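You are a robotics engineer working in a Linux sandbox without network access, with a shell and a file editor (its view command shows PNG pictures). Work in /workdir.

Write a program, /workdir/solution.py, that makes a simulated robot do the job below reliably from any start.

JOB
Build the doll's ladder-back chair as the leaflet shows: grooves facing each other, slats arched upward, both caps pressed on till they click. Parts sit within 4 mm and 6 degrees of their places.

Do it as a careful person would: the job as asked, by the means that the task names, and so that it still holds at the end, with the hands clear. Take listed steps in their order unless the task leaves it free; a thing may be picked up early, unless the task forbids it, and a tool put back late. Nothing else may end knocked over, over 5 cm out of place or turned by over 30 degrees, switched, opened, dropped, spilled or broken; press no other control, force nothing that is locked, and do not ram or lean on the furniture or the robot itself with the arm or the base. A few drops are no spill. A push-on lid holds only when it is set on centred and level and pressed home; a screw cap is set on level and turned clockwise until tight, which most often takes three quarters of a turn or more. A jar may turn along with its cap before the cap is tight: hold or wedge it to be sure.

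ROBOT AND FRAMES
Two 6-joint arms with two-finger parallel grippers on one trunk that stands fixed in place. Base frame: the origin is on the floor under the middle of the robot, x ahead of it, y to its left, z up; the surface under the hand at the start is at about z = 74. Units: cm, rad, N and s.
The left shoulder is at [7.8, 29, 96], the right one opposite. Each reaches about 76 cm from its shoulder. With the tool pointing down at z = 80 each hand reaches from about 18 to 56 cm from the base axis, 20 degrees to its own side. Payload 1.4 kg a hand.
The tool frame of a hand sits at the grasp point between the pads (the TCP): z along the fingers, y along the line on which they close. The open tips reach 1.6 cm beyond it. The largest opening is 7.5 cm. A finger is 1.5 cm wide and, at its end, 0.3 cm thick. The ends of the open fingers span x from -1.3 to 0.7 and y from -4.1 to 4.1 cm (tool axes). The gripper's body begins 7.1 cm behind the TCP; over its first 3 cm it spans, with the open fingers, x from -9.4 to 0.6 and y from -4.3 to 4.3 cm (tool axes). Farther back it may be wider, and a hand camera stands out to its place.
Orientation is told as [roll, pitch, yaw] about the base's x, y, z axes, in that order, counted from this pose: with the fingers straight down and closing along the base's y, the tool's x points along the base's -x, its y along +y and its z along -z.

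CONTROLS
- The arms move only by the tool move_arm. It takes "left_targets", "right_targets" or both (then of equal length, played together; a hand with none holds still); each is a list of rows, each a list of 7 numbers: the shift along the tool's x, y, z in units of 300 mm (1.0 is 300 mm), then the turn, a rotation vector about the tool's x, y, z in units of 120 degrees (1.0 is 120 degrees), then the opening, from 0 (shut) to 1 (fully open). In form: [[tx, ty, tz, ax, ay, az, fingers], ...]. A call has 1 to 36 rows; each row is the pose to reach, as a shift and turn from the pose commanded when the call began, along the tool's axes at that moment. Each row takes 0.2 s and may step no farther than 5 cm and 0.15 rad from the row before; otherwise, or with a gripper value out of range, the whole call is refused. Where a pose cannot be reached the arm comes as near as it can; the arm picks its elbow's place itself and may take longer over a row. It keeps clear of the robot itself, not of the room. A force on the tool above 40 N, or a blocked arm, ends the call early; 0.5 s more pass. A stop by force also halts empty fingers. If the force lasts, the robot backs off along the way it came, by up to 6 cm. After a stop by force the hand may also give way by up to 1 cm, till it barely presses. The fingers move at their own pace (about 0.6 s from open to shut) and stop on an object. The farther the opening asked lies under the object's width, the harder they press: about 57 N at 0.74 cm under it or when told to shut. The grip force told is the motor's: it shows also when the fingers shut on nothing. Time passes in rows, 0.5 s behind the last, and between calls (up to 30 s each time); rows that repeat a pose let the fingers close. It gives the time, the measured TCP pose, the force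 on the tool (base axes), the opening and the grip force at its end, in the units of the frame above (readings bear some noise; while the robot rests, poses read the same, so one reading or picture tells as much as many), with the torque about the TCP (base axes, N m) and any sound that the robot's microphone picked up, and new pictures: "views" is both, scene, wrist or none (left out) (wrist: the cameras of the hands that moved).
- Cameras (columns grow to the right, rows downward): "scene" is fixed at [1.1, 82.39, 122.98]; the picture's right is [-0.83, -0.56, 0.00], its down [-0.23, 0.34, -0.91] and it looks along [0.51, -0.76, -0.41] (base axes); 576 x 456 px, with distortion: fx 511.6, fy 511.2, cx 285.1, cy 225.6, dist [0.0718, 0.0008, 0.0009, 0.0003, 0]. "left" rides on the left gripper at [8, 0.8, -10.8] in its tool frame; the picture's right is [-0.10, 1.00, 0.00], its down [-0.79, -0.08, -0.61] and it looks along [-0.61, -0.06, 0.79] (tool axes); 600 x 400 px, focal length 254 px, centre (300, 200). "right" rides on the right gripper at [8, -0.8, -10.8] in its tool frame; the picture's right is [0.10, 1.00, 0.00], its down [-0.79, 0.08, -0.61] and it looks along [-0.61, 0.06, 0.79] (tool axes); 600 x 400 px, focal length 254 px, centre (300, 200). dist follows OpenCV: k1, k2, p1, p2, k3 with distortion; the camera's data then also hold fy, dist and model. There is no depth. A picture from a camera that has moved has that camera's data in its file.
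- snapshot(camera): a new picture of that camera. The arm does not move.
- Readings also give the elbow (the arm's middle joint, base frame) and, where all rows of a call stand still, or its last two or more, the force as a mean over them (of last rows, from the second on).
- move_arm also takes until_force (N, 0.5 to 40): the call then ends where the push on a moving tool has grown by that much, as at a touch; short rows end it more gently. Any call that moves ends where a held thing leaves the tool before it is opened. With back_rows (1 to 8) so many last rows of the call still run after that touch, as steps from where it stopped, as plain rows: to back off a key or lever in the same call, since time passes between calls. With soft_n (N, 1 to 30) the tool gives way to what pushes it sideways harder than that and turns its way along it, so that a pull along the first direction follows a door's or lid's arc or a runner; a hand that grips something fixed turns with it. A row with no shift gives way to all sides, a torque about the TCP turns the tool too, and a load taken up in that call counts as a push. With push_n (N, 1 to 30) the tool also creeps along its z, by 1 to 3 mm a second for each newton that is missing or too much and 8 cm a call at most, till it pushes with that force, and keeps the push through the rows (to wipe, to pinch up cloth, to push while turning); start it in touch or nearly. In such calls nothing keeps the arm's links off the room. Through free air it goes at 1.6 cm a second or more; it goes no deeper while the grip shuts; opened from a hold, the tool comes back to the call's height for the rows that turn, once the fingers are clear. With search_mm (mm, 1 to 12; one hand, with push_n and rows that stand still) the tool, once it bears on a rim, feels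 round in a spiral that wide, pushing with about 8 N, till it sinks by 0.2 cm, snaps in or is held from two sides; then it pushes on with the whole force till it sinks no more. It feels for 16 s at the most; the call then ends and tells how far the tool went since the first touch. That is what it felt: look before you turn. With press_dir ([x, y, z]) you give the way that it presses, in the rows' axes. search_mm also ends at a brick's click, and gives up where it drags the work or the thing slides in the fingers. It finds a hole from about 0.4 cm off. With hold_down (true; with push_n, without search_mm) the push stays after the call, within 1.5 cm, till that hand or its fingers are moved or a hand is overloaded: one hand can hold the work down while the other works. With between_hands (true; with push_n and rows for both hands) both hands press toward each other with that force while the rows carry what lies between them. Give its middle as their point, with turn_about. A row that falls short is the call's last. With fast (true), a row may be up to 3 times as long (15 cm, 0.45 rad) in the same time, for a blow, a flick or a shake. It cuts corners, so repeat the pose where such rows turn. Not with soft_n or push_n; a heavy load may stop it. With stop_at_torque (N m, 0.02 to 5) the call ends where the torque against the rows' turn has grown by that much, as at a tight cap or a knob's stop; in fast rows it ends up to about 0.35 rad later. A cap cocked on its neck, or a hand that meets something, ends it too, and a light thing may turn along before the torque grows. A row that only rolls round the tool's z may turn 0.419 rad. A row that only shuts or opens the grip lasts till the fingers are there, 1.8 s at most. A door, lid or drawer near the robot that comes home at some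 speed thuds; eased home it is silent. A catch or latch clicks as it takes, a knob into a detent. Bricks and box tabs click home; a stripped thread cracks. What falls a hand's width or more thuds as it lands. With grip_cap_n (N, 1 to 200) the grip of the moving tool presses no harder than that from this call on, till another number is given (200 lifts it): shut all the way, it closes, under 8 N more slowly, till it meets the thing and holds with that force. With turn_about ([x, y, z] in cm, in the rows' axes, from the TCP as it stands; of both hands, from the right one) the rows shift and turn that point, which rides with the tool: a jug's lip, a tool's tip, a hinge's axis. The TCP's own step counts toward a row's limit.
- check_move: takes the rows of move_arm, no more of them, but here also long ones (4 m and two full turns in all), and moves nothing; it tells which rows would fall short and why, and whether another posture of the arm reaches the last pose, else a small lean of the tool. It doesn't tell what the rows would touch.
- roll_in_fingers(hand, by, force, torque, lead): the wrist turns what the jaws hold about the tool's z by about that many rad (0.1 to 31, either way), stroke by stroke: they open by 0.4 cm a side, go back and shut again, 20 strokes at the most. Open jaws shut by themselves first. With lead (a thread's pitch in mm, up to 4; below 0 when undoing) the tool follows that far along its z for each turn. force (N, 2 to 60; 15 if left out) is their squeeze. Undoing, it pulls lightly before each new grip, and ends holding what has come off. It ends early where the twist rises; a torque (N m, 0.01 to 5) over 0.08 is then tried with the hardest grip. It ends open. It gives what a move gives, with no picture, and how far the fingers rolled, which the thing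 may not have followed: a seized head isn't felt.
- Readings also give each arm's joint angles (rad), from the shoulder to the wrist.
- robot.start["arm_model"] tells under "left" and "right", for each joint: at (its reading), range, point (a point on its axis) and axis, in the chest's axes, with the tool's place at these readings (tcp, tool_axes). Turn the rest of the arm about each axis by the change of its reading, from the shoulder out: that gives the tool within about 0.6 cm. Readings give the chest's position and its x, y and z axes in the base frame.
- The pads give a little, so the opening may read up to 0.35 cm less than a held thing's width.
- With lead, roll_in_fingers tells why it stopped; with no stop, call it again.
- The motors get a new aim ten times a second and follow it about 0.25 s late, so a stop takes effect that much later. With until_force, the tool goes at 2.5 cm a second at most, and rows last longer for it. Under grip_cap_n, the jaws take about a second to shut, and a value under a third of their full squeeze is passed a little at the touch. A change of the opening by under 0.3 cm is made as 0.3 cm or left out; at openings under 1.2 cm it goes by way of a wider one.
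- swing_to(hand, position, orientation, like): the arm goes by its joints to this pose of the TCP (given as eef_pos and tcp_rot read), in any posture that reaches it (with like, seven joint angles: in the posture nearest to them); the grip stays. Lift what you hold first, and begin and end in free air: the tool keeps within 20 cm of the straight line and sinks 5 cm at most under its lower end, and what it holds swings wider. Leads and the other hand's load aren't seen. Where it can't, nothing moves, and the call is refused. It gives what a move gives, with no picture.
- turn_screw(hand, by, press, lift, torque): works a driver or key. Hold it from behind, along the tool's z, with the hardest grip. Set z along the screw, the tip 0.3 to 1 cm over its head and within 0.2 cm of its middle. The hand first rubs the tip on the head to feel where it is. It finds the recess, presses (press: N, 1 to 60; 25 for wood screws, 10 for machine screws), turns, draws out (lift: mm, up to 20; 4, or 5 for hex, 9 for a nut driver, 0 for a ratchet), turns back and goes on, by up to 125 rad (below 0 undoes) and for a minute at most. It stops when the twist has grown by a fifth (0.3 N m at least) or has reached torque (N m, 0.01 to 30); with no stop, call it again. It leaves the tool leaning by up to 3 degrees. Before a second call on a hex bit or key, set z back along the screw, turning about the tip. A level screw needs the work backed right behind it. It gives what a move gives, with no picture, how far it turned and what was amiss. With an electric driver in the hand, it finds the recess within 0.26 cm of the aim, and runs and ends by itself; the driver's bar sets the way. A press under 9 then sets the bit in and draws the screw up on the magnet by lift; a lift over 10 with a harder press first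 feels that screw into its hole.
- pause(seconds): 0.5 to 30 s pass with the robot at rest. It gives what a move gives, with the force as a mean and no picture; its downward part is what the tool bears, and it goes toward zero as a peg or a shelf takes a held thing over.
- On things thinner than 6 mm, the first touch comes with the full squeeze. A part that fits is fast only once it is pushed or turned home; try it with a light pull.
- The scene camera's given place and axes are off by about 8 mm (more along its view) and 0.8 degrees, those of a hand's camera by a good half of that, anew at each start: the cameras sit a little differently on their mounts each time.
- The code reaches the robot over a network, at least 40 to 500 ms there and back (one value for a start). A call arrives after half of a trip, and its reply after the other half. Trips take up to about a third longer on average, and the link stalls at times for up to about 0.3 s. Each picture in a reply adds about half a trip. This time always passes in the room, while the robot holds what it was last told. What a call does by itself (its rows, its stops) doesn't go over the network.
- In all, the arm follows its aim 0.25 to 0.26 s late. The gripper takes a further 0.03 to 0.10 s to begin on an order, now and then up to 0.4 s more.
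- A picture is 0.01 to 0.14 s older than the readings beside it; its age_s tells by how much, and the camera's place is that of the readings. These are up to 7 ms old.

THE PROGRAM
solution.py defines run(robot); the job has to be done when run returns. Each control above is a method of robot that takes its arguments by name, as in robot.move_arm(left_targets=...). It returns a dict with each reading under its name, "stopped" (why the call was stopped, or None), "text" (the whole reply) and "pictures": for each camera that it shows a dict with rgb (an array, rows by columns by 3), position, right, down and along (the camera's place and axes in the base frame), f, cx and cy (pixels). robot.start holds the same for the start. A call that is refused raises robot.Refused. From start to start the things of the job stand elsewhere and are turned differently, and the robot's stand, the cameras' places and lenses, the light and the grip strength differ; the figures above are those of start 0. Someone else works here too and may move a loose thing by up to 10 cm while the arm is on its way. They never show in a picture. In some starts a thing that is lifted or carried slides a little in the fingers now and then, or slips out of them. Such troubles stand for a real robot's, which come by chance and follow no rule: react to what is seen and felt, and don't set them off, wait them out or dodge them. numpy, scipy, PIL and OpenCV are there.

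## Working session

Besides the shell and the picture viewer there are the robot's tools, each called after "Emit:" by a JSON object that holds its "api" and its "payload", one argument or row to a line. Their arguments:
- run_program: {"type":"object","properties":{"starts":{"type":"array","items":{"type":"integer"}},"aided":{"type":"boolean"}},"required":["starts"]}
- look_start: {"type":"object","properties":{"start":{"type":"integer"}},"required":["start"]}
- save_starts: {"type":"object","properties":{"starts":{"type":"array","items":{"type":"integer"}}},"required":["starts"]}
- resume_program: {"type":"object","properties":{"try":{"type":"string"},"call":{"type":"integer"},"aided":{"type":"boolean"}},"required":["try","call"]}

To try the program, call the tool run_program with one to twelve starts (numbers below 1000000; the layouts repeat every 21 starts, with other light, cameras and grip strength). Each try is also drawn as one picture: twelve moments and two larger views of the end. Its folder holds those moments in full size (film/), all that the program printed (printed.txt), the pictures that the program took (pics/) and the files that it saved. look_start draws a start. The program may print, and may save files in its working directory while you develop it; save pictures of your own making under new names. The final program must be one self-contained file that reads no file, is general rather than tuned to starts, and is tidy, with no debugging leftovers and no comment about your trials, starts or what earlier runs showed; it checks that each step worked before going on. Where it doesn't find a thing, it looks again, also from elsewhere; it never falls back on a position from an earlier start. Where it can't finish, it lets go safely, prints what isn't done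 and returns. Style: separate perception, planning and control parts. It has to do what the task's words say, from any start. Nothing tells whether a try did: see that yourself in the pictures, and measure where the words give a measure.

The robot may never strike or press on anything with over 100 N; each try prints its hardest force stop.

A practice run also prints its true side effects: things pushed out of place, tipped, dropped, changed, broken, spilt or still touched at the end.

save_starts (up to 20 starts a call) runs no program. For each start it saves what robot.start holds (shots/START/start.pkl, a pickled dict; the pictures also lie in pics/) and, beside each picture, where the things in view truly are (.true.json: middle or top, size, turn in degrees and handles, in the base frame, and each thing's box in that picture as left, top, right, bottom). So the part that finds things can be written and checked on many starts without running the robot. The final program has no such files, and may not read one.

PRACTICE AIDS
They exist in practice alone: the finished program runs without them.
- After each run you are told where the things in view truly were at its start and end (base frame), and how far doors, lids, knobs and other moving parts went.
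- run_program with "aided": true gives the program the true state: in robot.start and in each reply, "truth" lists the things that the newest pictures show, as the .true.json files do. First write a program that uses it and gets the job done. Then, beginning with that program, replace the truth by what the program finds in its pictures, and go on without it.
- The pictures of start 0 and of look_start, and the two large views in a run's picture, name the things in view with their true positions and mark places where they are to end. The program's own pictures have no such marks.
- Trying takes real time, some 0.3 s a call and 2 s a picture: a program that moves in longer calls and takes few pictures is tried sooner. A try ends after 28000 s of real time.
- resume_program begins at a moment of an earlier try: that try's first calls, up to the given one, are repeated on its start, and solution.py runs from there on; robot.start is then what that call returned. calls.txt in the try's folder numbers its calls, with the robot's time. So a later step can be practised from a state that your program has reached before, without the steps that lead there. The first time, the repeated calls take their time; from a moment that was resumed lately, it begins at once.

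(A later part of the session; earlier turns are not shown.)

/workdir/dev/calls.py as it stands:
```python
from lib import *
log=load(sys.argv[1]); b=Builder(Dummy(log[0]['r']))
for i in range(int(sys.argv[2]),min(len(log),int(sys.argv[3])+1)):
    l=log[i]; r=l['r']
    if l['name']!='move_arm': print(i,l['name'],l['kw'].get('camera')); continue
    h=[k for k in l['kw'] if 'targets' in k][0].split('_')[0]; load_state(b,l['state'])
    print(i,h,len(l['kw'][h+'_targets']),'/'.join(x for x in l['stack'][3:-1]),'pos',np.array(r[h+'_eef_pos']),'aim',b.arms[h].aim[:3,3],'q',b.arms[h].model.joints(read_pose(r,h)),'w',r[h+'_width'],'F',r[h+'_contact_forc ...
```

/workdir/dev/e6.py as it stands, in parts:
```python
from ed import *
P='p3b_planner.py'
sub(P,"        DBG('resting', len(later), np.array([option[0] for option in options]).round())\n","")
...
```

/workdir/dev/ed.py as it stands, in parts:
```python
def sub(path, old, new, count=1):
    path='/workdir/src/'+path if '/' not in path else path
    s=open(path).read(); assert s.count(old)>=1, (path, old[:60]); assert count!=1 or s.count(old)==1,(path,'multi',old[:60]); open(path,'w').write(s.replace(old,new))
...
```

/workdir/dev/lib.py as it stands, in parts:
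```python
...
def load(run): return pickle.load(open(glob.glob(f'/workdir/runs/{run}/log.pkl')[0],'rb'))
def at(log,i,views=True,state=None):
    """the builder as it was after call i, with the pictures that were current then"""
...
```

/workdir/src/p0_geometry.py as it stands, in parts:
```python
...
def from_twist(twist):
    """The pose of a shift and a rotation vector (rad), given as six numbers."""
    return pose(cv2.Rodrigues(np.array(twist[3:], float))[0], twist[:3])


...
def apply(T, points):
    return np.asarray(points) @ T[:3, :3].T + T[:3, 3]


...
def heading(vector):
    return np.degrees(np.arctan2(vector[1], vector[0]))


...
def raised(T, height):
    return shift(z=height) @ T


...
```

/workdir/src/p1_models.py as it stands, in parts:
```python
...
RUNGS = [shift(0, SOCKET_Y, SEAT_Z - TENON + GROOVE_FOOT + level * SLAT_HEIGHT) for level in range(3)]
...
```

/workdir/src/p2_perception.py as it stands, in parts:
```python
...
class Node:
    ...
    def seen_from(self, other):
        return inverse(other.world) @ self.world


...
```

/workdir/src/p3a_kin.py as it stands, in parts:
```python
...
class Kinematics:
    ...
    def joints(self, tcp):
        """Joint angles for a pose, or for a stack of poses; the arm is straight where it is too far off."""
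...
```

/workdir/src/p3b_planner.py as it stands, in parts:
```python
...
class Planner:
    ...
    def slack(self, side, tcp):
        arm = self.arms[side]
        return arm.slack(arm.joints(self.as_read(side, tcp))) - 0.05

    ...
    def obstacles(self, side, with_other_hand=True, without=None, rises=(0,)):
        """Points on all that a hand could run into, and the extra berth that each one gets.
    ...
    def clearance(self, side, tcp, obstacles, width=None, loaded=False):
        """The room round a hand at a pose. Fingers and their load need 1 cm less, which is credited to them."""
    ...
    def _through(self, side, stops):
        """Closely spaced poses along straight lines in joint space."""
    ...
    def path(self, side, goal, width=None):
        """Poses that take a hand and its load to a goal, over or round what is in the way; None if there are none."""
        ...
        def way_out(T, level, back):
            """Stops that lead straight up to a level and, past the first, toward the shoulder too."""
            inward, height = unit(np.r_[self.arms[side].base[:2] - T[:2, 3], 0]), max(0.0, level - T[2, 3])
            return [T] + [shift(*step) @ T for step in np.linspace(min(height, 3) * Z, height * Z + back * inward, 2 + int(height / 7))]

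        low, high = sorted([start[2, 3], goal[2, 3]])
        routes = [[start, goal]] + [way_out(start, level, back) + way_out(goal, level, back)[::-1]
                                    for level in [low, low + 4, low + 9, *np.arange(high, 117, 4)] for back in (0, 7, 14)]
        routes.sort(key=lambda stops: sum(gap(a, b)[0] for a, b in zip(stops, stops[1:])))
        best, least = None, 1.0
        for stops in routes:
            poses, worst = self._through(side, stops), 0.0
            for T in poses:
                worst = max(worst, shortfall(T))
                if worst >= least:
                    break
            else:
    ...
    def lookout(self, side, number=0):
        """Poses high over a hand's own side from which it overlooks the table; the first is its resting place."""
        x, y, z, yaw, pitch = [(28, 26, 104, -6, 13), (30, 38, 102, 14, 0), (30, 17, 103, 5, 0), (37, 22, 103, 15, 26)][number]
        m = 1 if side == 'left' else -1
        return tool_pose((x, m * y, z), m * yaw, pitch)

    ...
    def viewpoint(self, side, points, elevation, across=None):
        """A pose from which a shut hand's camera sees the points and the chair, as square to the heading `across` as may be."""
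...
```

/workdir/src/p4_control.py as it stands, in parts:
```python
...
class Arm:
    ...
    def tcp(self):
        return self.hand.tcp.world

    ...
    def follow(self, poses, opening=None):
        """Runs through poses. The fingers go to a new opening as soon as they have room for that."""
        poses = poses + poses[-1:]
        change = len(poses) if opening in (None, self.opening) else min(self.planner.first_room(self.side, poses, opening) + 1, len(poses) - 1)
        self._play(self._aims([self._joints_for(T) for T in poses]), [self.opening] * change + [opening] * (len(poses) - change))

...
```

```bash
cd /workdir && cat src/p6_job.py
```

```text
# =============================================================================
# The job
# =============================================================================

class Builder(Handler):
    """Carries out the leaflet's steps and checks each of them."""

    PATIENCE = 10           # setbacks with one part before it gives up

    def __init__(self, robot):
        super().__init__(robot)
        self.done, self.clicked = [], []

    def to_do(self):
        """The parts that are not yet done, in the leaflet's order; of like ones, any that is under way comes first."""
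        scene = self.scene
        return [part for parts in (scene.posts, scene.slats, scene.caps, [scene.pad])
                for part in sorted(parts, key=lambda part: (not part.held, not scene.fitted([part]), part.parent is not None))
                if part not in self.done]

    def sits(self, part, near=0.3, square=4.0):
        """Whether a part is seen in its place, within a distance and an angle."""
        distance, angle = self.scene.misfit(part)
        DBG('sits', part.kind, distance, angle, part.kind == 'slat' and self.scene.bite(part), *self.scene.report)
        return distance < near and angle < square and (part.kind != 'slat' or self.scene.bite(part) > 0.1)

    def withdraw(self, arm, way):
        """Takes an opened hand away from the chair and looks how that stands."""
        scene = self.scene
        arm.glide(shift(*way) @ arm.tcp, 1.2)
        scene.put(self.frame, None, on_table(self.frame.world), flat(0.4, 3))
        for post in scene.fitted(scene.posts):
            scene.jolt(post)
        return self.look()

    def fit_post(self, post):
        inside, places = bool(self.scene.fitted([post])), [place for _, place in self.scene.places(post)]
        arm, number = self.take(post, places, 3.0)
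        place = places[number]
        mating = Mating(post, (0, 0, 0), pose(place[:3, :3], 0), self.frame, place[:3, 3] + TENON * Z)
        if not inside:
            self.offer(arm, mating, 35)
            self.engage(arm, [mating], 0.3)
        for force in (2, 5, 9, 14):
            arm.press(post.position, mating.tool(z=-TENON), force)
            self.observe(arm, 1.0)
            DBG('seat', mating.offset, arm.force)
            if mating.offset[2] < 0.12 - TENON:
                break
        arm.press(post.position, mating.tool(z=mating.offset[2]), 0)
        if mating.offset[2] > -TENON / 2:
            raise Trouble('the post jams in its socket')
        self.let_go(arm, self.frame, place, spread(0.02, 0.02, 0.2, 0.7, 0.7, 1.5), 2.8)
        if post in self.withdraw(arm, 8.5 * Z) or not self.sits(post):
            raise Trouble('the post is not home in its socket')

    def face_chair(self):
        """Brings the right hand's camera square before the chair's back."""
        back = apply(self.frame.world, [apply(rung, (x, -1, 2)) for rung in RUNGS for x in (-2.5, 2.5)])
        self.reach(self.arms['right'], self.planner.viewpoint('right', back, 25, heading(self.frame.world[:3, 0])), 0.0)
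        return back

    def surround_chair(self):
        """Brings both cameras to where they see the chair from two sides."""
        self.watch(self.arms['right'], self.face_chair(), 30)

    def locate(self, part, options):
        """Looks at which of some poses in the chair a part has come to rest. Tells whether that is its place."""
        scene = self.scene
        if self.frame in self.look(things=[thing for thing in scene.known() if thing is not part]):
            raise Trouble('the frame is not where it was')
        if scene.choose(part, options)[0] < scene.FAIR_MATCH:
            scene.forget(part)
            raise Trouble(f'the {part.kind} is not in the chair')
        return self.sits(part, 0.25, 3.0) if part.kind == 'pad' else self.sits(part)

    def fit_slat(self, slat):
        if not self.scene.fitted([slat]):
            self.thread_slat(slat)
        for _ in range(3):
            self.face_chair()
            if self.locate(slat, self.scene.in_grooves(slat)):
                return
            self.push_down(slat)
        raise Trouble('the slat sticks in the grooves')

    def thread_slat(self, slat):
        """Enters a slat's ends into the grooves, one after the other, and slides it down as far as the hand can follow."""
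        scene, rung = self.scene, self.scene.places(slat)[0][1]
        arm, number = self.take(slat, [GROOVES_TOP @ way for way in EITHER_WAY], 2.0)
        way = EITHER_WAY[number]
        ahead = int(np.sign((way @ inverse(slat.T))[0, 2]))
        matings = []
        for m in (ahead, -ahead):
            post, = (post for post in scene.posts if post.T[0, 3] * m > 0)
            matings.append(Mating(slat, apply(way, m * SLAT_OUTER * X), turn(Y, 6 * ahead) @ way, post, (0.44, 0, POST_TOP)))
        sliding = Mating(slat, (0, 0, 0), way, self.frame, GROOVES_TOP[:3, 3])
        self.offer(arm, matings[0], 25)
        for _ in range(5):
            self.engage(arm, matings, leeway=0.26)
            obstacles = self.planner.obstacles(arm.side, False)
            depths = np.linspace(1.0, GROOVES_TOP[2, 3] - rung[2, 3], 30)
            depth = max([1.0, *itertools.takewhile(lambda d: self.planner.clearance(arm.side, sliding.tool(z=-d), obstacles) > 1.3, depths)])
            arm.glide(sliding.tool(z=-1.0))
            arm.glide(sliding.tool(z=-depth))
            self.observe(arm, 1.0)
            DBG('slid', depth, sliding.offset, scene.bite(slat), arm.force)
            if scene.bite(slat) > 0.13:
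                self.let_go(arm, self.frame, rung @ way, spread(0.05, 0.05, 0.1, 0.7, 0.7, 0.7), 1.6)
                with scene.ignoring(slat):
                    self.withdraw(arm, (depth + 1.5) * Z)
                return
            arm.glide(sliding.tool(z=2.0))
            self.verify(arm, 1.0)
        raise Trouble('an end of the slat keeps missing its groove')

    def push_down(self, slat):
        """Sets the shut fingertips on a slat that sticks in the grooves and pushes it down."""
        place = self.scene.places(slat)[0][1]
        with self.scene.ignoring(slat):
            choice = self.planner.transfer(slat, pokes_at(slat_band(0)[1] * Z), [self.frame.world @ place])
        if choice is None:
            raise Trouble('no hand gets at the slat')
        arm, poke = self.arms[choice[0]], choice[1]
        DBG('poke', arm.side, tw(poke.T))
        if self.approach(arm, slat, poke):
            start, depth = slat.world @ poke.T, slat.T[2, 3] - place[2, 3] + 0.3
            arm.glide(raised(start, -depth), 0.3)
            arm.press(apply(arm.tcp, 1.6 * Z), raised(start, -depth), 2)
            self.scene.put(slat, self.frame, place, spread(0.1, 0.1, 0.2, 3, 2, 2))
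            self.withdraw(arm, (depth + 3) * Z)

    def fit_cap(self, cap):
        inside, places = bool(self.scene.fitted([cap])), self.scene.places(cap)
        if inside and cap.parent in self.clicked:
            return
        arm, number = self.take(cap, [post.T @ place for post, place in places], 2.0)
        post, place = places[number]
        if not inside:
            mating = Mating(cap, (0, 0, 0), turn(Z, heading((post.T @ place)[:3, 0])), post, PIN_TOP * Z)
            self.offer(arm, mating, 15)
            self.engage(arm, [mating])
        try:
            self.press_cap(arm, post, self.scene.places(post)[0][1] @ place)
        finally:
            if arm.load:
                self.let_go(arm, post, place, spread(0.03, 0.03, 0.1, 1, 1))
        if cap in self.withdraw(arm, 4 * Z):
            raise Trouble('the cap is not on its pin')
        if post not in self.clicked:
            raise Trouble('the cap has yet to be pressed home')

    def press_cap(self, arm, post, home):
        """Presses the cap in hand straight down, ever harder till it clicks. One that is held from the side is only set on.

        Sounds are heard only during a call, so the push comes in strokes. A cap that bears the hardest one is home.
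        """
        cap, arm.clicked = arm.load, False
        home = on_table(self.frame.world) @ home
        goal = home @ inverse(cap.T)
        for forces in ([4], [9], [18, 9], [23, 9], [28]) if held_from_above(cap) else ([1],):
            goal = shift(*apply(home, BALL_Z * Z) - apply(goal @ cap.T, BALL_Z * Z)) @ goal
            arm.press(cap.position, goal, *forces)
            if arm.clicked:
                break
            self.verify(arm, 1.0)
            DBG('press', forces, cap.seen_from(post)[:3, 3], arm.force, tilt(cap.seen_from(post)), tilt(post.world), tilt(self.frame.world))
            if tilt(self.frame.world) > 3 or gap(cap.world, post.world @ ON_PIN)[0] > 0.7:
                raise Trouble('the cap does not go down straight')
        if arm.clicked or arm.force[2] > 24:
            self.clicked.append(post)
        arm.press(cap.position, goal, 0)

    def fit_pad(self, pad):
        if not self.scene.fitted([pad]):
            self.lay_in_pad(pad)
        for _ in range(4):
            self.surround_chair()
            if self.locate(pad, self.scene.in_seat()):
                return
            self.nudge_pad(pad)
        raise Trouble('the pad does not lie flat in the seat')

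    def lay_in_pad(self, pad):
        """Sets the pad against the front of the recess, with the hand leaning away from the chair's back, and lets it sink in."""
        front, lean = (0, RECESS_Y[0] + 0.2, SEAT_Z), turn(X, 15)
        arm, number = self.take(pad, [shift(*front) @ lean @ shift(y=PAD_Y) @ way for way in EITHER_WAY], 2.0)
        way = EITHER_WAY[number]
        mating = Mating(pad, apply(way, -PAD_Y * Y), lean @ way, self.frame, front)
        self.offer(arm, mating, 40)
        self.engage(arm, [mating], 0.2)
        arm.glide(mating.tool(y=-0.75, z=-0.35), 0.15)
        self.observe(arm, 1.0); DBG('pull', mating.offset, tilt(self.frame.world))  #DEV
        self.let_go(arm, self.frame, SEAT @ way, spread(0.05, 0.1, 0.2, 4, 1, 1), 0.8)
        self.withdraw(arm, -4 * arm.tcp[:3, 2])

    def nudge_pad(self, pad):
        """Pushes the pad, with one finger, off the rim on which it has caught."""
        underside = apply(inverse(SEAT) @ pad.seen_from(self.frame), corners((-PAD_X, PAD_X), (-PAD_Y, PAD_Y), [0]))
        outward = max((X, -X, Y, -Y), key=lambda way: np.sort(underside @ way)[2:].mean() - abs(way) @ (PAD_X, PAD_Y, 0))
        overlap = (underside @ outward).max() - abs(outward) @ (PAD_X, PAD_Y, 0)
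        # Behind the pad, the hand only just spans the pad and the seat's front.
        run_up = overlap / 2 + 0.2 if outward is Y else overlap + 0.45
        beside = apply(SEAT, outward * (PAD_X + 0.8, PAD_Y, 0) + run_up * outward + 1.1 * Z)
        options = [(hook.cost + self.planner.best_place(side, hook._replace(T=raised(hook.T, 1.8)), [self.frame.world], 0.3)[0], side, hook)
                   for side in SIDES for hook in hooks_at(beside)]
        cost, side, hook = min(options, key=lambda option: option[0])
        DBG('nudge', outward, float(overlap), float(cost), side, tw(hook.T))
        if cost == np.inf:
            raise Trouble('no hand gets at the pad')
        arm = self.arms[side]
        if self.approach(arm, self.frame, hook._replace(T=raised(hook.T, 1.8) @ shift(z=0.4)), True):
            stands = self.frame.world
            for step in (0 * Z, -(run_up + 0.7) * outward, 0.5 * outward, 0.3 * outward + Z):
                arm.glide(stands @ shift(*step) @ hook.T, 0.2)
            self.scene.put(pad, *self.scene.in_seat()[0])
            self.withdraw(arm, -5 * arm.tcp[:3, 2])

    def inspect(self):
        """Looks from two sides whether all that was put in is still in its place."""
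        scene = self.scene
        for part in self.done:
            scene.loosen(part, loose(0.1, 1))
        self.surround_chair()
        if self.frame in self.look():
            raise Trouble('the frame is not where it was')
        DBG('inspect', [(part.kind[:2], int(100 * (scene.match(scene.views.values(), part) or 0))) for part in self.done])
        for part in self.done:
            if (scene.match(scene.views.values(), part) or 1.0) < scene.SURE_MATCH - 0.02:
                scene.forget(part)
        gone = [part for part in self.done if not part.known or (part.kind != 'cap' and not self.sits(part, 0.4, 6.0))]
        scene.doubted -= set(self.done)
        self.done = [part for part in self.done if part not in gone]
        for part in gone:
            raise Trouble(f'the {part.kind} has left its place')

    def back_off(self, empty_hands):
        """Takes the hands to their resting places, the freer one first, and, if so told, lays down what they hold."""
        for arm in 2 * sorted(self.arms.values(), key=self.cramped):
            try:
                if arm.load is self.frame:
                    self.set_down(arm, on_table(self.frame.world))
                self.lift_clear(arm)
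                self.rest(arm)
                arm.anchor()
                if arm.load and empty_hands:
                    self.lay_down(arm)
            except Trouble as trouble:
                DBG('TROUBLE in back_off', trouble)
                print(f'Setback: {trouble}.')

    def work(self):
        """Goes on from wherever the job stands till it is finished."""
        scene = self.scene
        steps = {'post': self.fit_post, 'slat': self.fit_slat, 'cap': self.fit_cap, 'pad': self.fit_pad}
        self.survey(scene.boards + [self.frame] + self.to_do())
        scene.doubted |= set(self.done)
        while self.to_do():
            part = self.to_do()[0]
            if part in scene.doubted and part.parent is None:
                scene.forget(part)
                self.survey([self.frame, part])
            for thing in (self.frame, part):
                if not thing.known:
                    raise Trouble(f'the {thing.kind} is nowhere to be seen')
            if scene.doubted & set(self.done) and not part.held:
                self.inspect()
            steps[part.kind](part)
            self.done.append(part)
            scene.doubted.discard(part)
        self.inspect()

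    def build(self):
        self.scene.calibrate()
        setbacks = []           # for each setback, how many parts were done by then
        while (stuck := setbacks.count(len(self.done))) < self.PATIENCE:
            try:
                self.planner.whim = 2.0 * max(0, stuck - 1)
                self.work()
                break
            except Trouble as trouble:
                DBG('TROUBLE', trouble)
                print(f'Setback: {trouble}.')
                setbacks.append(len(self.done))
                self.back_off(setbacks.count(len(self.done)) in (self.PATIENCE // 2, self.PATIENCE))
        self.back_off(True)
        print('Not done: ' + ', '.join(part.kind for part in self.to_do()) + '.' if self.to_do() else 'The chair is built.')


def run(robot):
    Builder(robot).build()
```

```bash
cd /workdir && cat src/p4_control.py && cat dev/build.sh dev/ed.py dev/brief.sh dev/cl.sh && cat dev/wrap.py
```

```text
# =============================================================================
# Control
# =============================================================================

class Arm:
    """Drives one soft-jointed arm. Goals are true poses of the tool, as the scene estimates them."""

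    WIDEST = 7.5
    MOST_LEAD = 0.03
    RUN_UP = np.array([0.018, 0.028, 0.02, 0.025, 0.022, 0.025])

    def __init__(self, robot, side, planner):
        self.robot, self.side, self.planner = robot, side, planner
        self.scene, self.model = planner.scene, planner.arms[side]
        self.hand = self.scene.hands[side]
        self.reply = robot.start
        self.aim = self.hand.read.T         # the commanded pose
        self.opening = self.WIDEST          # the commanded opening
        self.adrift = False                 # whether the commanded pose is only a guess
        self.clicked = False                # whether something was heard to click home
        self.lead = np.zeros(6)             # how far the joints' aims lie ahead of where they come to rest

    @property
    def tcp(self):
        return self.hand.tcp.world

    @property
    def load(self):
        return next((thing for thing in self.scene.things if thing.parent is self.hand.tcp), None)

    @property
    def hold(self):
        return Grasp(inverse(self.load.T), self.hand.width, self.hand.width, 0.0)

    @property
    def empty(self):
        return self.hand.width < 0.15

    @property
    def force(self):
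        return np.array(self.reply[self.side + '_contact_force'])

    def aside(self, goal, up):
        """How far the tool is from the line on which it is to come down on a goal."""
        return np.linalg.norm(np.cross(goal[:3, 3] - self.tcp[:3, 3], up))

    def _play(self, aims, openings=None):
        """Runs through commanded poses, one each 0.2 s unless a step is too long for that."""
        rows, last = [], self.aim
        for aim, opening in zip(aims, [self.opening] * len(aims) if openings is None else openings):
            distance, angle = gap(last, aim)
            count = int(max(distance / 4.5, angle / 8)) + 1
            rows += [(between(last, aim, (k + 1) / count), opening) for k in range(count)]
            last = aim
        while rows:
            batch = list(itertools.takewhile(lambda row: gap(self.aim, row[0])[1] < 115, rows[:36]))
            rows = rows[len(batch):]
            units = np.repeat([30, np.radians(120)], 3)
            targets = [np.r_[to_twist(inverse(self.aim) @ aim) / units, opening / self.WIDEST].tolist() for aim, opening in batch]
            self._call(self.robot.move_arm, **{self.side + '_targets': targets})
            self.aim, self.opening = batch[-1]
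            self._check()

    def _call(self, control, **arguments):
        try:
            self.reply = control(**arguments)
        except self.robot.Refused as refusal:
            raise Trouble(f'the robot refused a move ({refusal})') from refusal
        self.scene.follow(self.reply, self.side)
        self.clicked |= bool(re.search(r'heard:.*(snap|click)', self.reply['text']))

    def _check(self):
        """Raises a trouble if the last call ended early or the load is gone."""
        fault = self.reply['stopped'] or ''
        if fault:
            self.aim, self.adrift = self.hand.read.T, True
        elif 'out of reach' in self.reply['text']:
            fault = f'the {self.side} hand has fallen short'
            self.aim, self.adrift = self.model.tcp(self._joints_for(self.tcp)), True
        if self.load and (self.empty or 'left the tool' in fault):
            fault = f'the {self.load.kind} has slipped out'
            self.scene.forget(self.load)
        if fault:
            raise Trouble(fault)

    def anchor(self):
        """Makes the commanded pose certain again, by a swing to it. The hand has to be in free air."""
        if self.adrift:
            angles = Rotation.from_matrix((self.aim @ FINGERS_DOWN)[:3, :3]).as_euler('xyz')
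            self._call(self.robot.swing_to, hand=self.side, position=self.aim[:3, 3].tolist(), orientation=angles.tolist(),
                       like=[float(angle) for angle in self.reply[self.side + '_joint angles']])
            self.adrift = False
            self._check()

    def _joints_for(self, tcp):
        return self.model.joints(self.planner.as_read(self.side, tcp)) + self.lead

    def _aims(self, joints):
        return [self.model.tcp(np.clip(q, self.model.low + 0.015, self.model.high - 0.015)) for q in joints]

    def follow(self, poses, opening=None):
        """Runs through poses. The fingers go to a new opening as soon as they have room for that."""
        poses = poses + poses[-1:]
        change = len(poses) if opening in (None, self.opening) else min(self.planner.first_room(self.side, poses, opening) + 1, len(poses) - 1)
        self._play(self._aims([self._joints_for(T) for T in poses]), [self.opening] * change + [opening] * (len(poses) - change))

    def travel(self, goal, opening=None):
        """Goes to a goal on a path that is clear."""
        way = self.planner.path(self.side, goal, opening)
        if not way:
            raise Trouble(f'the {self.side} hand has no free way')
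        self.follow(way, opening)

    def glide(self, goal, step=0.5):
        """Goes straight to a goal."""
        start, end = self.model.joints(self.aim), self._joints_for(goal)
        distance, angle = gap(self.aim, self.model.tcp(end))
        shares = np.linspace(0, 1, int(max(distance, angle / 3) / step) + 2)[1:]
        line = [self.model.joints(between(self.model.tcp(start), self.model.tcp(end), share)) for share in shares]
        self._play(self._aims(line + [end]))

    def settle(self, goal, trust=1.0, up=Z):
        """Comes down on a goal with every joint from the same side as ever, so that friction and play repeat.

        What the joints then still trail by is learnt, as far as `trust` says.
        """
        if self.aside(goal, up) > 5:
            raise Trouble(f'the {self.side} hand is not where it should be')
        end = self._joints_for(goal)
        above = self._joints_for(shift(*up) @ goal) - end
        sense = np.where(above > (-0.006, -0.001, -0.001, -0.001, np.inf, -0.006), 1, -1)
        run_up = sense * np.maximum(np.abs(above), self.RUN_UP)
        top = self.model.tcp(end + run_up)
        way_up = [between(self.aim, top, share) for share in np.linspace(0, 1, int(gap(self.aim, top)[0]) + 2)[1:]]
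        self._play(self._aims([self.model.joints(T) for T in way_up] + [end + k * run_up for k in (1, 0.7, 0.4, 0.2, 0.07, 0, 0)]))
        trail = self.model.joints(self.aim) - self.model.joints(self.hand.read.T)
        self.lead += trust * (np.clip(trail, -self.MOST_LEAD, self.MOST_LEAD) - self.lead)

    def press(self, point, goal, *forces):
        """Bears down on what the tool, at about the pose `goal`, touches at a point: with each of the forces in turn."""
        if (np.array(gap(self.tcp, goal)) > (2.5, 8)).any():
            raise Trouble(f'the {self.side} hand is not where it should be')
        joints, unloaded = [self.model.joints(self.aim)], self._joints_for(goal)
        for force in forces:
            end = unloaded + self.model.give(unloaded, -force * Z, point)
            joints += [*np.linspace(joints[-1], end, int(np.abs(end - joints[-1]).max() / 0.012) + 2)[1:], end, end]
        self._play(self._aims(joints[1:]))

    def grip(self, width):
        """Shuts the fingers, slowly till they are about to touch. Unless they stop at this width, they open again."""
        before, holds = self.opening, False
        openings = list(np.arange(width + 0.1, before - 0.3, 0.5)[::-1]) + [0.0] * 2
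        try:
            self._play([self.aim] * len(openings), openings)
            DBG('grip', self.hand.width, self.force)
            holds = abs(self.hand.width - width) < 0.35 and not self.empty
        finally:
            if not holds:
                self.open(before)
        return holds

    def open(self, opening):
        self._play([self.aim] * 2, [opening] * 2)

    def snapshot(self):
        self.scene.see(self.side, self.robot.snapshot(camera=self.side)['pictures'][self.side])
#!/bin/bash
# build.sh            -> clean;  build.sh dev [experiment] -> with recorder
cd /workdir
if [ "$1" = dev ]; then cat src/p*.py dev/wrap.py $2 > solution.py; else cat src/p*.py | grep -v '#DEV' | grep -v '^ *DBG(' > solution.py; fi
python -m py_compile solution.py && wc -l solution.py
def sub(path, old, new, count=1):
    path='/workdir/src/'+path if '/' not in path else path
    s=open(path).read(); assert s.count(old)>=1, (path, old[:60]); assert count!=1 or s.count(old)==1,(path,'multi',old[:60]); open(path,'w').write(s.replace(old,new))
def block(path, start, end, new):
    path='/workdir/src/'+path if '/' not in path else path
    s=open(path).read(); assert s.count(start)==1,(path,start,s.count(start)); a=s.index(start); b=s.index(end,a+1) if end else len(s); open(path,'w').write(s[:a]+new+s[b:])
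#!/bin/bash
# brief.sh run [from] : compact log
for r in "$@"; do echo "=== $r"; cut -c1-190 /workdir/runs/$r/dbg.txt | grep -v '   try' | grep -v -E 'approach|hover|offer|DOWN|find board|\] +stopped|press|surprise|\] grip|seat|slid|^ |^\[4\] find (cap|pad)|\] (post|slat|cap|pad) (left|right)' | sed -E 's/( [a-z]{2}[LR][0-9]{2})+ ?[a-zLR0-9]*$//; s/; the commanded.*//; s/\(the readings.*//' | cut -c1-130; done
#!/bin/bash
python calls.py "$@" | awk '/snapshot/{printf " %s%s",$1,substr($3,1,1); next}{print ""; gsub(/ +/," "); gsub(/\[ /,"["); gsub(/ \]/,"]"); gsub(/fit_[a-z]*\/|take\/|\/follow|thread_slat\//,""); printf "%s",$0}'; echo


# ---- development wrapper
import pickle, time, traceback, re, os
np.set_printoptions(precision=2, suppress=True, linewidth=200)
def tw(T):
    t=to_twist(T); t[3:]=np.degrees(t[3:]); return t
def dump_state(b):
    sc=b.scene; idx=lambda n: None if n is None else (sc.nodes.index(n) if n in sc.nodes else 'keep')
    return dict(cov=sc.covariance.astype(np.float64), nodes=[(idx(n.parent),n.T,n.known) for n in sc.nodes],
        hands={h:(x.read.T,x.width) for h,x in sc.hands.items()}, arms={h:(a.aim,a.opening,a.lead.copy()) for h,a in b.arms.items()},
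        extra={k:v for k,v in vars(b).items() if isinstance(v,(int,float,np.ndarray))}, done=[sc.nodes.index(n) for n in getattr(b,'done',[])])
def load_state(b,s):
    sc=b.scene; sc.covariance=s['cov'].copy(); sc.views={}
    for n,(p,T,k) in zip(sc.nodes,s['nodes']):
        if p!='keep': n.parent=None if p is None else sc.nodes[p]
        n.T,n.known=T,k
    for h,(T,w) in s['hands'].items(): sc.hands[h].read.T=T; sc.hands[h].open_to(w)
    for h,(aim,o,l) in s['arms'].items(): b.arms[h].aim,b.arms[h].opening,b.arms[h].lead=aim,o,l.copy()
    vars(b).update(s['extra']); b.done=[sc.nodes[i] for i in s['done']]
class Rec:
    def __init__(self,robot):
        self.robot=robot; self.start=robot.start; self.Refused=robot.Refused; self.log=[dict(name='start',r=robot.start,state=None)]; self.b=None
    def __getattr__(self,name):
        def f(**kw):
            if self.b: self.log[-1]['state']=dump_state(self.b)
            r=getattr(self.robot,name)(**kw)
            self.log.append(dict(name=name,kw=kw,r=r,state=None,stack=[x.name for x in traceback.extract_stack() if x.filename==f.__code__.co_filename][1:-1]))
            odd=[x for x in r['text'].split('\n') if not re.match(r'(time_s|left_|right_|chest|taken|stops so far|\w+ joints allow|truth)',x)]
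            if odd: DBG('   ',' | '.join(odd)[:300])
            return r
        return f
REC=None
def DBG(*a): print('[%d]'%(len(REC.log)-1 if REC else 0),*[round(x,2) if isinstance(x,float) else x for x in a],file=open('dbg.txt','a'))
_init=Builder.__init__
def _init2(self,robot):
    _init(self,robot); robot.b=self
Builder.__init__=_init2
def resumed(robot,run,call):
    log=pickle.load(open(f'/workdir/runs/{run}/log.pkl','rb')); now=robot.start
    robot.start=log[0]['r']; b=Builder(robot); load_state(b,log[call]['state']); robot.log=log[:call+1]
    for l in robot.log[1:]: l['r'].pop('pictures',0)
    b.clicked=[c.parent for c in b.scene.caps if c in b.done]
    for a in b.arms.values(): a.reply=log[max(i for i in range(call+1) if log[i]['name']=='move_arm')]['r']
    return b
_run=globals().get('run')
def run(robot):
    global REC
    REC=Rec(robot); t0=time.time()
    try: (globals().get('main') or _run)(REC)
    except Exception: DBG(traceback.format_exc()); print(traceback.format_exc()[-200:])
    finally:
        if REC.b: REC.log[-1]['state']=dump_state(REC.b)
        pickle.dump(REC.log,open('log.pkl','wb')); print('calls',len(REC.log),'pics',sum(l['name']=='snapshot' for l in REC.log),'wall %.0f cpu %.0f'%(time.time()-t0,time.process_time()))
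```

```bash
cd /workdir && cat dev/lib.py | head -60; ls runs | tail -22; grep -l "no free way" runs/020*/dbg.txt; grep -B2 -h "no free way" runs/020*/dbg.txt | cut -c1-150 | head -30
```

```text
import warnings; warnings.simplefilter("ignore")
import pickle, glob, json, time, sys, os
for f in sorted(glob.glob('/workdir/src/p*.py')): exec(compile(open(f).read(),f,'exec'))
np.set_printoptions(precision=2,suppress=True,linewidth=200)
def overlay(sc,view,things=None,s=2,crop=None,blockers=None,label=''):
    im=cv2.resize(view.image[...,::-1].clip(0,255).astype(np.uint8),None,fx=s,fy=s,interpolation=cv2.INTER_CUBIC)
    for t in sc.traces([view],[t for t in sc.things if t.known] if things is None else things,blockers):
        for u in (t.pixels+.5)*s-.5: im[int(round(u[1])),int(round(u[0]))]=(0,255,0)
    if crop is not None:
        u=(view.project(np.asarray(crop[0],float))[0]*s); r=int(crop[1]*s)
        im=cv2.getRectSubPix(im,(2*r+1,2*r+1),(float(int(np.clip(u[0],r,im.shape[1]-r-1))),float(int(np.clip(u[1],r,im.shape[0]-r-1)))))
    im=np.ascontiguousarray(im[::-1,::-1])
    if label: cv2.putText(im,label,(3,14),0,.5,(255,255,0),1)
    return im
def sheet(path,ims,cols):
    ims=list(ims); h=max(i.shape[0] for i in ims); w=max(i.shape[1] for i in ims)
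    ims=[cv2.copyMakeBorder(i,0,h-i.shape[0],0,w-i.shape[1],0) for i in ims]
    while len(ims)%cols: ims.append(ims[0]*0)
    cv2.imwrite(path,np.vstack([np.hstack(ims[i:i+cols]) for i in range(0,len(ims),cols)]))
def tw(T):
    t=to_twist(T); t[3:]=np.degrees(t[3:]); return t
_src=open('/workdir/dev/wrap.py').read()
exec(_src[_src.index('def dump_state'):_src.index('class Rec')])
def DBG(*a): print(*[round(x,2) if isinstance(x,float) else x for x in a])
class Dummy:
    def __init__(s,start): s.start=start
def load(run): return pickle.load(open(glob.glob(f'/workdir/runs/{run}/log.pkl')[0],'rb'))
def at(log,i,views=True,state=None):
    """the builder as it was after call i, with the pictures that were current then"""
    b=Builder(Dummy(log[0]['r'])); load_state(b,log[i if state is None else state]['state'])
    while views and log[i]['name']=='snapshot':
        for h,p in log[i]['r']['pictures'].items():
            if h not in b.scene.views: b.scene.see(h,p)
        i-=1
    return b
018_start37
018_start38
018_start39
018_start40
018_start41
018_start43
018_start44
018_start45
019_start33
019_start34
019_start37
019_start38
019_start39
019_start43
019_start44
019_start45
020_start33
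020_start34
020_start37
020_start38
020_start43
020_start44
runs/020_start37/dbg.txt
runs/020_start38/dbg.txt
runs/020_start43/dbg.txt
runs/020_start44/dbg.txt
    ~~~~~~~~~~^^^^^^^^^^^^^^^^^^^^^^^^^^^^^^^^^^^^^^^^^^^^^^^^^^^^^^^^^^^^^^^^^^
  File "solution.py", line 1694, in travel
    raise Trouble(f'the {self.side} hand has no free way')
<run_path>.Trouble: the left hand has no free way
--
    ~~~~~~~~~~^^^^^^^^^^^^^^^^^^^^^^^^^^^^^^^^^^^^^^^^^^^^^^^^^^^^^^^^^^^^^^^^^^
  File "solution.py", line 1694, in travel
    raise Trouble(f'the {self.side} hand has no free way')
<run_path>.Trouble: the left hand has no free way
--
    ~~~~~~~~~~^^^^^^^^^^^^^^^^^^^^^^^^^^^^^^^^^^^^^^^^^^^^^^^^^^^^^^^^^^^^^^^^^^
  File "solution.py", line 1694, in travel
    raise Trouble(f'the {self.side} hand has no free way')
<run_path>.Trouble: the left hand has no free way
--
    ~~~~~~~~~~^^^^^^^^^^^^^^^^^^^^^^^^^^^^^^^^^^^^^^^^^^^^^^^^^^^^^^^^^^^^^^^^^^
  File "solution.py", line 1694, in travel
    raise Trouble(f'the {self.side} hand has no free way')
<run_path>.Trouble: the left hand has no free way
```

```bash
cd /workdir/dev && export OMP_NUM_THREADS=1 OPENBLAS_NUM_THREADS=1 && cat > s28.py <<'E'
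from lib import *
import lib
for run in ['020_start37','020_start38','020_start43','020_start44']:
    log=load(run); n=len(log)-1
    for i in (n-1,n):
        b=at(log,i,False); P=b.planner; L,R=b.arms['left'],b.arms['right']
        print(run,i,log[i]['stack'][-5:],'L',L.tcp[:3,3],'R',R.tcp[:3,3],'clear',round(P.clearance('left',L.tcp,P.obstacles('left')),2),round(P.clearance('left',L.tcp,P.obstacles('left',False)),2),
          'to rest',P.path('left',P.lookout('left')) is not None)
    back = apply(b.frame.world, [apply(rung, (x, -1, 2)) for rung in RUNGS for x in (-2.5, 2.5)])
    g=P.viewpoint('left',back,30,heading(np.mean(back,0)-R.hand.camera.position)); print(' goal',g[:3,3],P.arms['left'].joints(g),P.arms['left'].joints(L.tcp))
E
python s28.py
```

```text
020_start37 54 ['fit_pad', 'lay_in_pad', 'withdraw', 'look', 'snapshot'] L [22.64 10.09 97.64] R [34.48 -1.14 87.75] clear 3.52 3.75 to rest True
020_start37 55 ['face_chair', 'reach', 'follow', '_play', '_call'] L [22.63 10.1  97.61] R [33.72  4.65 91.57] clear 2.26 3.73 to rest True
view left 28.95 far 23 off -18 seat 1.0
 goal [46.27 11.94 95.13] [-0.39  0.46  1.13 -1.97 -0.19 -0.45] [-0.91 -0.69  2.26 -2.44  0.06  0.05]
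020_start38 51 ['fit_pad', 'lay_in_pad', 'withdraw', 'look', 'snapshot'] L [22.08  9.97 97.84] R [34.12 -1.25 87.98] clear 3.31 3.31 to rest True
020_start38 52 ['face_chair', 'reach', 'follow', '_play', '_call'] L [22.07  9.97 97.81] R [33.52  4.75 92.01] clear 2.53 3.3 to rest True
view left 29.82 far 23 off -21 seat 1.0
 goal [46.   12.04 95.  ] [-0.39  0.45  1.16 -1.98 -0.19 -0.46] [-0.94 -0.71  2.26 -2.43  0.09  0.05]
020_start43 90 ['fit_pad', 'lay_in_pad', 'withdraw', 'look', 'snapshot'] L [21.74 10.29 98.27] R [33.25 -2.21 87.82] clear 3.02 3.02 to rest True
020_start43 91 ['face_chair', 'reach', 'follow', '_play', '_call'] L [21.74 10.3  98.25] R [32.89  3.8  91.72] clear 2.37 3.01 to rest True
view left 29.94 far 23 off -22 seat 1.0
 goal [45.51 10.88 95.03] [-0.42  0.45  1.15 -1.98 -0.19 -0.45] [-0.92 -0.72  2.24 -2.38  0.05  0.05]
020_start44 142 ['fit_pad', 'lay_in_pad', 'withdraw', 'look', 'snapshot'] L [21.96 10.   97.6 ] R [33.3  -2.36 87.79] clear 3.26 3.26 to rest True
020_start44 143 ['face_chair', 'reach', 'follow', '_play', '_call'] L [21.96 10.   97.58] R [32.59  3.89 91.71] clear 2.3 3.25 to rest True
view left 29.78 far 23 off -21 seat 1.0
 goal [45.37 10.8  95.05] [-0.42  0.45  1.16 -1.98 -0.19 -0.45] [-0.92 -0.7   2.25 -2.41  0.04  0.04]
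```

```bash
cd /workdir/dev && export OMP_NUM_THREADS=1 OPENBLAS_NUM_THREADS=1 && python - <<'E'
from ed import *
sub('p3b_planner.py','''        routes.sort(key=lambda stops''','''        routes += [way_out(start, level, 0) + [self.lookout(side)] + way_out(goal, level, 0)[::-1] for level in (low, high + 4)]
        routes.sort(key=lambda stops''')
E
cat >> s28.py <<'E'
    w=P.path('left',g,0.0); print('  path',w and len(w))
E
python s28.py | grep path; ./cl.sh 020_start43 0 24 | cut -c1-200; cat > s29.py <<'E'
from lib import *
log=load('020_start43')
for i in range(3,24):
    if log[i]['name']!='move_arm': continue
    b=at(log,i,False); P=b.planner
    for s,a in b.arms.items():
        if s+'_targets' not in log[i]['kw']: continue
        b0=at(log,i-1,False); aim=b0.arms[s].aim
        obs=[(apply(p.world,p.shape.skin),np.zeros(len(p.shape.skin))) for p in b.scene.posts]
        rows=np.array(log[i]['kw'][s+'_targets'])
        err=b.scene.hands[s].tcp.seen_from(b.scene.hands[s].read)
        c=[min(P.clearance(s,aim@from_twist(r[:6]*np.repeat([30,np.radians(120)],3))@err,o,None,True) for o in obs) for r in rows]
        print(i,s,np.array(c).round(1))
E
python s29.py
```

```text
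  path None
  path None
  path None
  path None

5 right [4. 4. 4. 4. 4. 4. 4. 4. 4. 4. 4. 4. 4. 4. 4. 4. 4.]
6 right [4. 4. 4. 4. 4. 4. 4. 4. 4.]
8 right [4. 4. 4. 4. 4. 4. 4. 4. 4.]
10 right [4. 4. 4. 4.]
11 right [0.1 0.1 0.1 0.1 0.1 0.1]
12 right [0.6 1.1 1.5 2.  2.5 2.5]
13 right [2.1 2.1 2.1 2.1 2.1 2.2 2.2 2.2 2.2 2.2 2.2 2.2 2.2 2.2 2.2 2.2 2.2 2.2 2.2 2.2 2.2 2.2 2.2 2.2]
14 right [2.2 2.2]
15 right [2.5 2.5 2.1 1.7 1.4 1.2 1.1 1.1]
16 right [4. 4. 4.]
17 right [4. 4.]
18 right [4. 4. 4. 4. 4. 4.]
20 right [4.  4.  4.  4.  4.  4.  4.  4.  4.  4.  4.  3.6 2.5 1.5 1.8 2.2 2.5 2.6 2.8 2.3 1.3 0.8 0.8]
21 right [1.4 1.4 1.  1.2 1.3 1.2 1.1 1.1]
23 right [1.1 1.1 1.4 1.4 1.4 1.4 1.5 1.5]Traceback (most recent call last):
  File "/workdir/dev/calls.py", line 5, in <module>
    if l['name']!='move_arm': print(i,l['name'],l['kw'].get('camera')); continue
                                                ~^^^^^^
KeyError: 'kw'
```

```bash
cd /workdir/dev && export OMP_NUM_THREADS=1 OPENBLAS_NUM_THREADS=1 && ./cl.sh 020_start43 17 24 | cut -c1-200; cat > s30.py <<'E'
from lib import *
log=load('020_start37'); n=len(log)-1
b=at(log,n,False); P=b.planner; L,R=b.arms['left'],b.arms['right']
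back = apply(b.frame.world, [apply(rung, (x, -1, 2)) for rung in RUNGS for x in (-2.5, 2.5)])
g=P.viewpoint('left',back,30,heading(np.mean(back,0)-R.hand.camera.position))
obs=P.obstacles('left'); al=P.obstacles('left',False)
print('R',P.arms['right'].joints(R.tcp),R.hand.camera.position, 'eye',(g@L.hand.mount)[:3,3])
for h in (0,3,6,9,12,16,20): print(h,round(P.clearance('left',raised(g,h),obs,0,True),2),round(P.clearance('left',raised(g,h),al,0,True),2),P.slack('left',raised(g,h)))
for T in P._through('left',[P.lookout('left'),g]): print(T[:3,3],round(P.clearance('left',T,obs,0,True),2),round(P.clearance('left',T,al,0,True),2))
print()
for T in P._through('left',[L.tcp,P.lookout('left')]): print(T[:3,3],round(P.clearance('left',T,obs,0,True),2),round(P.clearance('left',T,al,0,True),2))
print()
for T in P.path('left',P.lookout('left')): print(T[:3,3],round(P.clearance('left',T,obs,0,True),2),round(P.clearance('left',T,al,0,True),2))
E
python s30.py
```

```text
17 right 2 place_chair/shove/set_down/let_go/open/_play pos [39.95 1.32 83.89] aim [39.97 1.41 83.67] q [0.63 0.69 1.25 -2.15 0.57 1.23] w 4.07 F [-0.6, -1.2, 1.0] 
18 right 6 place_chair/shove/set_down/glide/_play pos [39.75 1.19 86.91] aim [40.03 1.34 87.76] q [0.63 0.65 1.18 -2.03 0.57 1.23] w 4.07 F [-0.1, -0.1, -0.7]  19r
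20 right 23 pick/approach/reach/_play pos [47.07 -33.61 80.93] aim [46.79 -33.77 80.29] q [-0.08 0.55 1.59 -2.48 0.04 0.25] w 7.48 F [-0.4, -0.1, 0.5] 
21 right 8 pick/approach/settle/_play pos [46.7 -33.35 80.] aim [46.45 -33.45 79.48] q [-0.08 0.54 1.65 -2.56 0.05 0.24] w 7.48 F [-0.1, 0.4, 0.6]  22r
23 right 8 pick/approach/settle/_play pos [46.71 -33.79 78.03] aim [46.34 -33.88 77.56] q [-0.08 0.58 1.68 -2.64 0.02 0.22] w 7.48 F [0.0, 0.1, 1.0]  24r
view left 28.95 far 23 off -18 seat 1.0
R [ 0.92  0.39  1.4  -2.29 -0.11 -0.23] [25.34 -2.89 96.75] eye [ 39.56  21.3  101.59]
0 3.1 4.0 0.5707736054700783
3 3.1 4.0 0.4498503194612116
6 3.1 4.0 0.31854996308271916
9 3.85 4.0 0.1678229429640215
12 4.0 4.0 -0.10604290294527348
16 4.0 4.0 -0.45
20 4.0 4.0 -0.45
[ 29.74  25.15 103.69] 4.0 4.0
[ 31.45  24.24 103.29] 4.0 4.0
[ 33.15  23.27 102.82] 4.0 4.0
[ 34.81  22.23 102.26] 4.0 4.0
[ 36.44  21.14 101.63] 4.0 4.0
[ 38.02  19.98 100.92] 3.92 4.0
[ 39.55  18.76 100.14] 3.0 4.0
[41.03 17.49 99.28] 2.66 4.0
[42.45 16.17 98.34] 2.6 4.0
[43.8  14.81 97.34] 2.66 4.0
[45.07 13.39 96.27] 2.83 4.0
[46.27 11.94 95.13] 3.1 4.0

[23.72 11.34 98.05] 2.07 3.93
[24.7  12.66 98.52] 1.52 4.0
[25.56 14.04 99.02] 0.89 4.0
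[26.29 15.48 99.54] 0.26 4.0
[ 26.9   16.96 100.09] 0.91 4.0
[ 27.39  18.46 100.67] 1.04 4.0
[ 27.75  19.99 101.27] 1.53 4.0
[ 27.99  21.51 101.91] 3.75 4.0
[ 28.1   23.03 102.58] 4.0 4.0
[ 28.11  24.53 103.27] 4.0 4.0
[ 28.  26. 104.] 4.0 4.0

[22.66 10.07 99.11] 1.77 4.0
[ 22.63  10.1  100.61] 2.65 4.0
[ 22.66  10.06 102.47] 2.91 4.0
[ 22.63  10.1  104.31] 4.0 4.0
[ 22.66  10.07 106.17] 4.0 4.0
[ 22.63  10.1  108.  ] 4.0 4.0
[ 23.84  11.45 107.87] 3.59 4.0
[ 24.92  12.9  107.76] 2.44 4.0
[ 25.86  14.41 107.68] 4.0 4.0
[ 26.68  15.98 107.64] 4.0 4.0
[ 27.35  17.6  107.62] 4.0 4.0
[ 27.89  19.24 107.64] 4.0 4.0
[ 28.29  20.91 107.69] 4.0 4.0
[ 28.56  22.57 107.77] 4.0 4.0
[ 28.7   24.23 107.89] 4.0 4.0
[ 28.72  25.88 108.05] 4.0 4.0
[ 28.  26. 107.] 4.0 4.0
[ 28.04  25.99 105.52] 4.0 4.0
[ 28.  26. 104.] 4.0 4.0
```

```bash
cd /workdir/dev && export OMP_NUM_THREADS=1 OPENBLAS_NUM_THREADS=1 && python - <<'E'
from ed import *
sub('p3b_planner.py','''        routes += [way_out(start, level, 0) + [self.lookout(side)] + way_out(goal, level, 0)[::-1] for level in (low, high + 4)]
''','')
sub('p4_control.py','''        """Goes to a goal on a path that is clear."""
        way = self.planner.path(self.side, goal, opening)
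''','''        """Goes to a goal on a path that is clear, by way of the hand's resting place if need be."""
        way = self.planner.path(self.side, goal, opening)
        if not way and (detour := self.planner.path(self.side, self.planner.lookout(self.side))):
            self.follow(detour)
            way = self.planner.path(self.side, goal, opening)
''')
E
cat > s29.py <<'E'
from lib import *
log=load(sys.argv[1])
for i in range(1,int(sys.argv[2])):
    tr=log[i]['r'].get('truth')
    if tr: print(i,'truth',[(t['name'][:6],t.get('middle'),t.get('turn')) for t in tr if 'post' in t['name'] or 'stile' in t['name']] if isinstance(tr,list) else str(tr)[:600])
    if log[i]['name']!='move_arm': continue
    b=at(log,i,False); P=b.planner
    b.scene.ground=lambda v: np.zeros(np.shape(v)[:-1])
    for s,a in b.arms.items():
        if s+'_targets' not in log[i]['kw']: continue
        b0=at(log,i-1,False); aim=b0.arms[s].aim
        obs=[(apply(p.world,p.shape.skin),np.zeros(len(p.shape.skin))) for p in b.scene.posts]
        rows=np.array(log[i]['kw'][s+'_targets'])
        err=b.scene.hands[s].tcp.seen_from(b.scene.hands[s].read)
        c=[min(P.clearance(s,aim@from_twist(r[:6]*np.repeat([30,np.radians(120)],3))@err,o,None,True) for o in obs) for r in rows]
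        print(i,s,np.array(c).round(1))
E
python s29.py 020_start43 24 | cut -c1-400 | head -40
```

```text
1 truth [('groove', None, None), ('groove', None, None), ('post c', None, None), ('post c', None, None)]
1 left [4. 4. 4. 4.]
2 truth [('groove', None, None), ('groove', None, None), ('post c', None, None), ('post c', None, None)]
2 right [4. 4. 4. 4.]
3 truth [('groove', None, None), ('groove', None, None), ('post c', None, None), ('post c', None, None)]
4 truth [('groove', None, None), ('groove', None, None), ('post c', None, None), ('post c', None, None)]
5 truth [('groove', None, None), ('groove', None, None), ('post c', None, None), ('post c', None, None)]
5 right [4. 4. 4. 4. 4. 4. 4. 4. 4. 4. 4. 4. 4. 4. 4. 4. 4.]
6 truth [('groove', None, None), ('groove', None, None), ('post c', None, None), ('post c', None, None)]
6 right [4. 4. 4. 4. 4. 4. 4. 4. 4.]
7 truth [('groove', None, None), ('groove', None, None), ('post c', None, None), ('post c', None, None)]
8 truth [('groove', None, None), ('groove', None, None), ('post c', None, None), ('post c', None, None)]
8 right [4. 4. 4. 4. 4. 4. 4. 4. 4.]
9 truth [('groove', None, None), ('groove', None, None), ('post c', None, None), ('post c', None, None)]
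10 truth [('groove', None, None), ('groove', None, None), ('post c', None, None), ('post c', None, None)]
10 right [4. 4. 4. 4.]
11 truth [('groove', None, None), ('groove', None, None), ('post c', None, None), ('post c', None, None)]
11 right [4. 4. 4. 4. 4. 4.]
12 truth [('groove', None, None), ('groove', None, None), ('post c', None, None), ('post c', None, None)]
12 right [4. 4. 4. 4. 4. 4.]
13 truth [('groove', None, None), ('groove', None, None), ('post c', None, None), ('post c', None, None)]
13 right [4. 4. 4. 4. 4. 4. 4. 4. 4. 4. 4. 4. 4. 4. 4. 4. 4. 4. 4. 4. 4. 4. 4. 4.]
14 truth [('groove', None, None), ('groove', None, None), ('post c', None, None), ('post c', None, None)]
14 right [4. 4.]
15 truth [('groove', None, None), ('groove', None, None), ('post c', None, None), ('post c', None, None)]
15 right [4. 4. 4. 4. 4. 4. 4. 4.]
16 truth [('groove', None, None), ('groove', None, None), ('post c', None, None), ('post c', None, None)]
16 right [4. 4. 4.]
17 truth [('groove', None, None), ('groove', None, None), ('post c', None, None), ('post c', None, None)]
17 right [4. 4.]
18 truth [('groove', None, None), ('groove', None, None), ('post c', None, None), ('post c', None, None)]
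18 right [4. 4. 4. 4. 4. 4.]
19 truth [('groove', None, None), ('groove', None, None), ('post c', None, None), ('post c', None, None)]
20 truth [('groove', None, None), ('groove', None, None), ('post c', None, None), ('post c', None, None)]
20 right [4.  4.  4.  4.  4.  4.  4.  4.  4.  4.  4.  3.6 2.5 1.5 1.8 2.2 2.5 2.6 2.8 2.3 1.3 0.8 0.8]
21 truth [('groove', None, None), ('groove', None, None), ('post c', None, None), ('post c', None, None)]
21 right [1.4 1.4 1.  1.2 1.3 1.2 1.1 1.1]
22 truth [('groove', None, None), ('groove', None, None), ('post c', None, None), ('post c', None, None)]
23 truth [('groove', None, None), ('groove', None, None), ('post c', None, None), ('post c', None, None)]
23 right [1.1 1.1 1.4 1.4 1.4 1.4 1.5 1.5]
```

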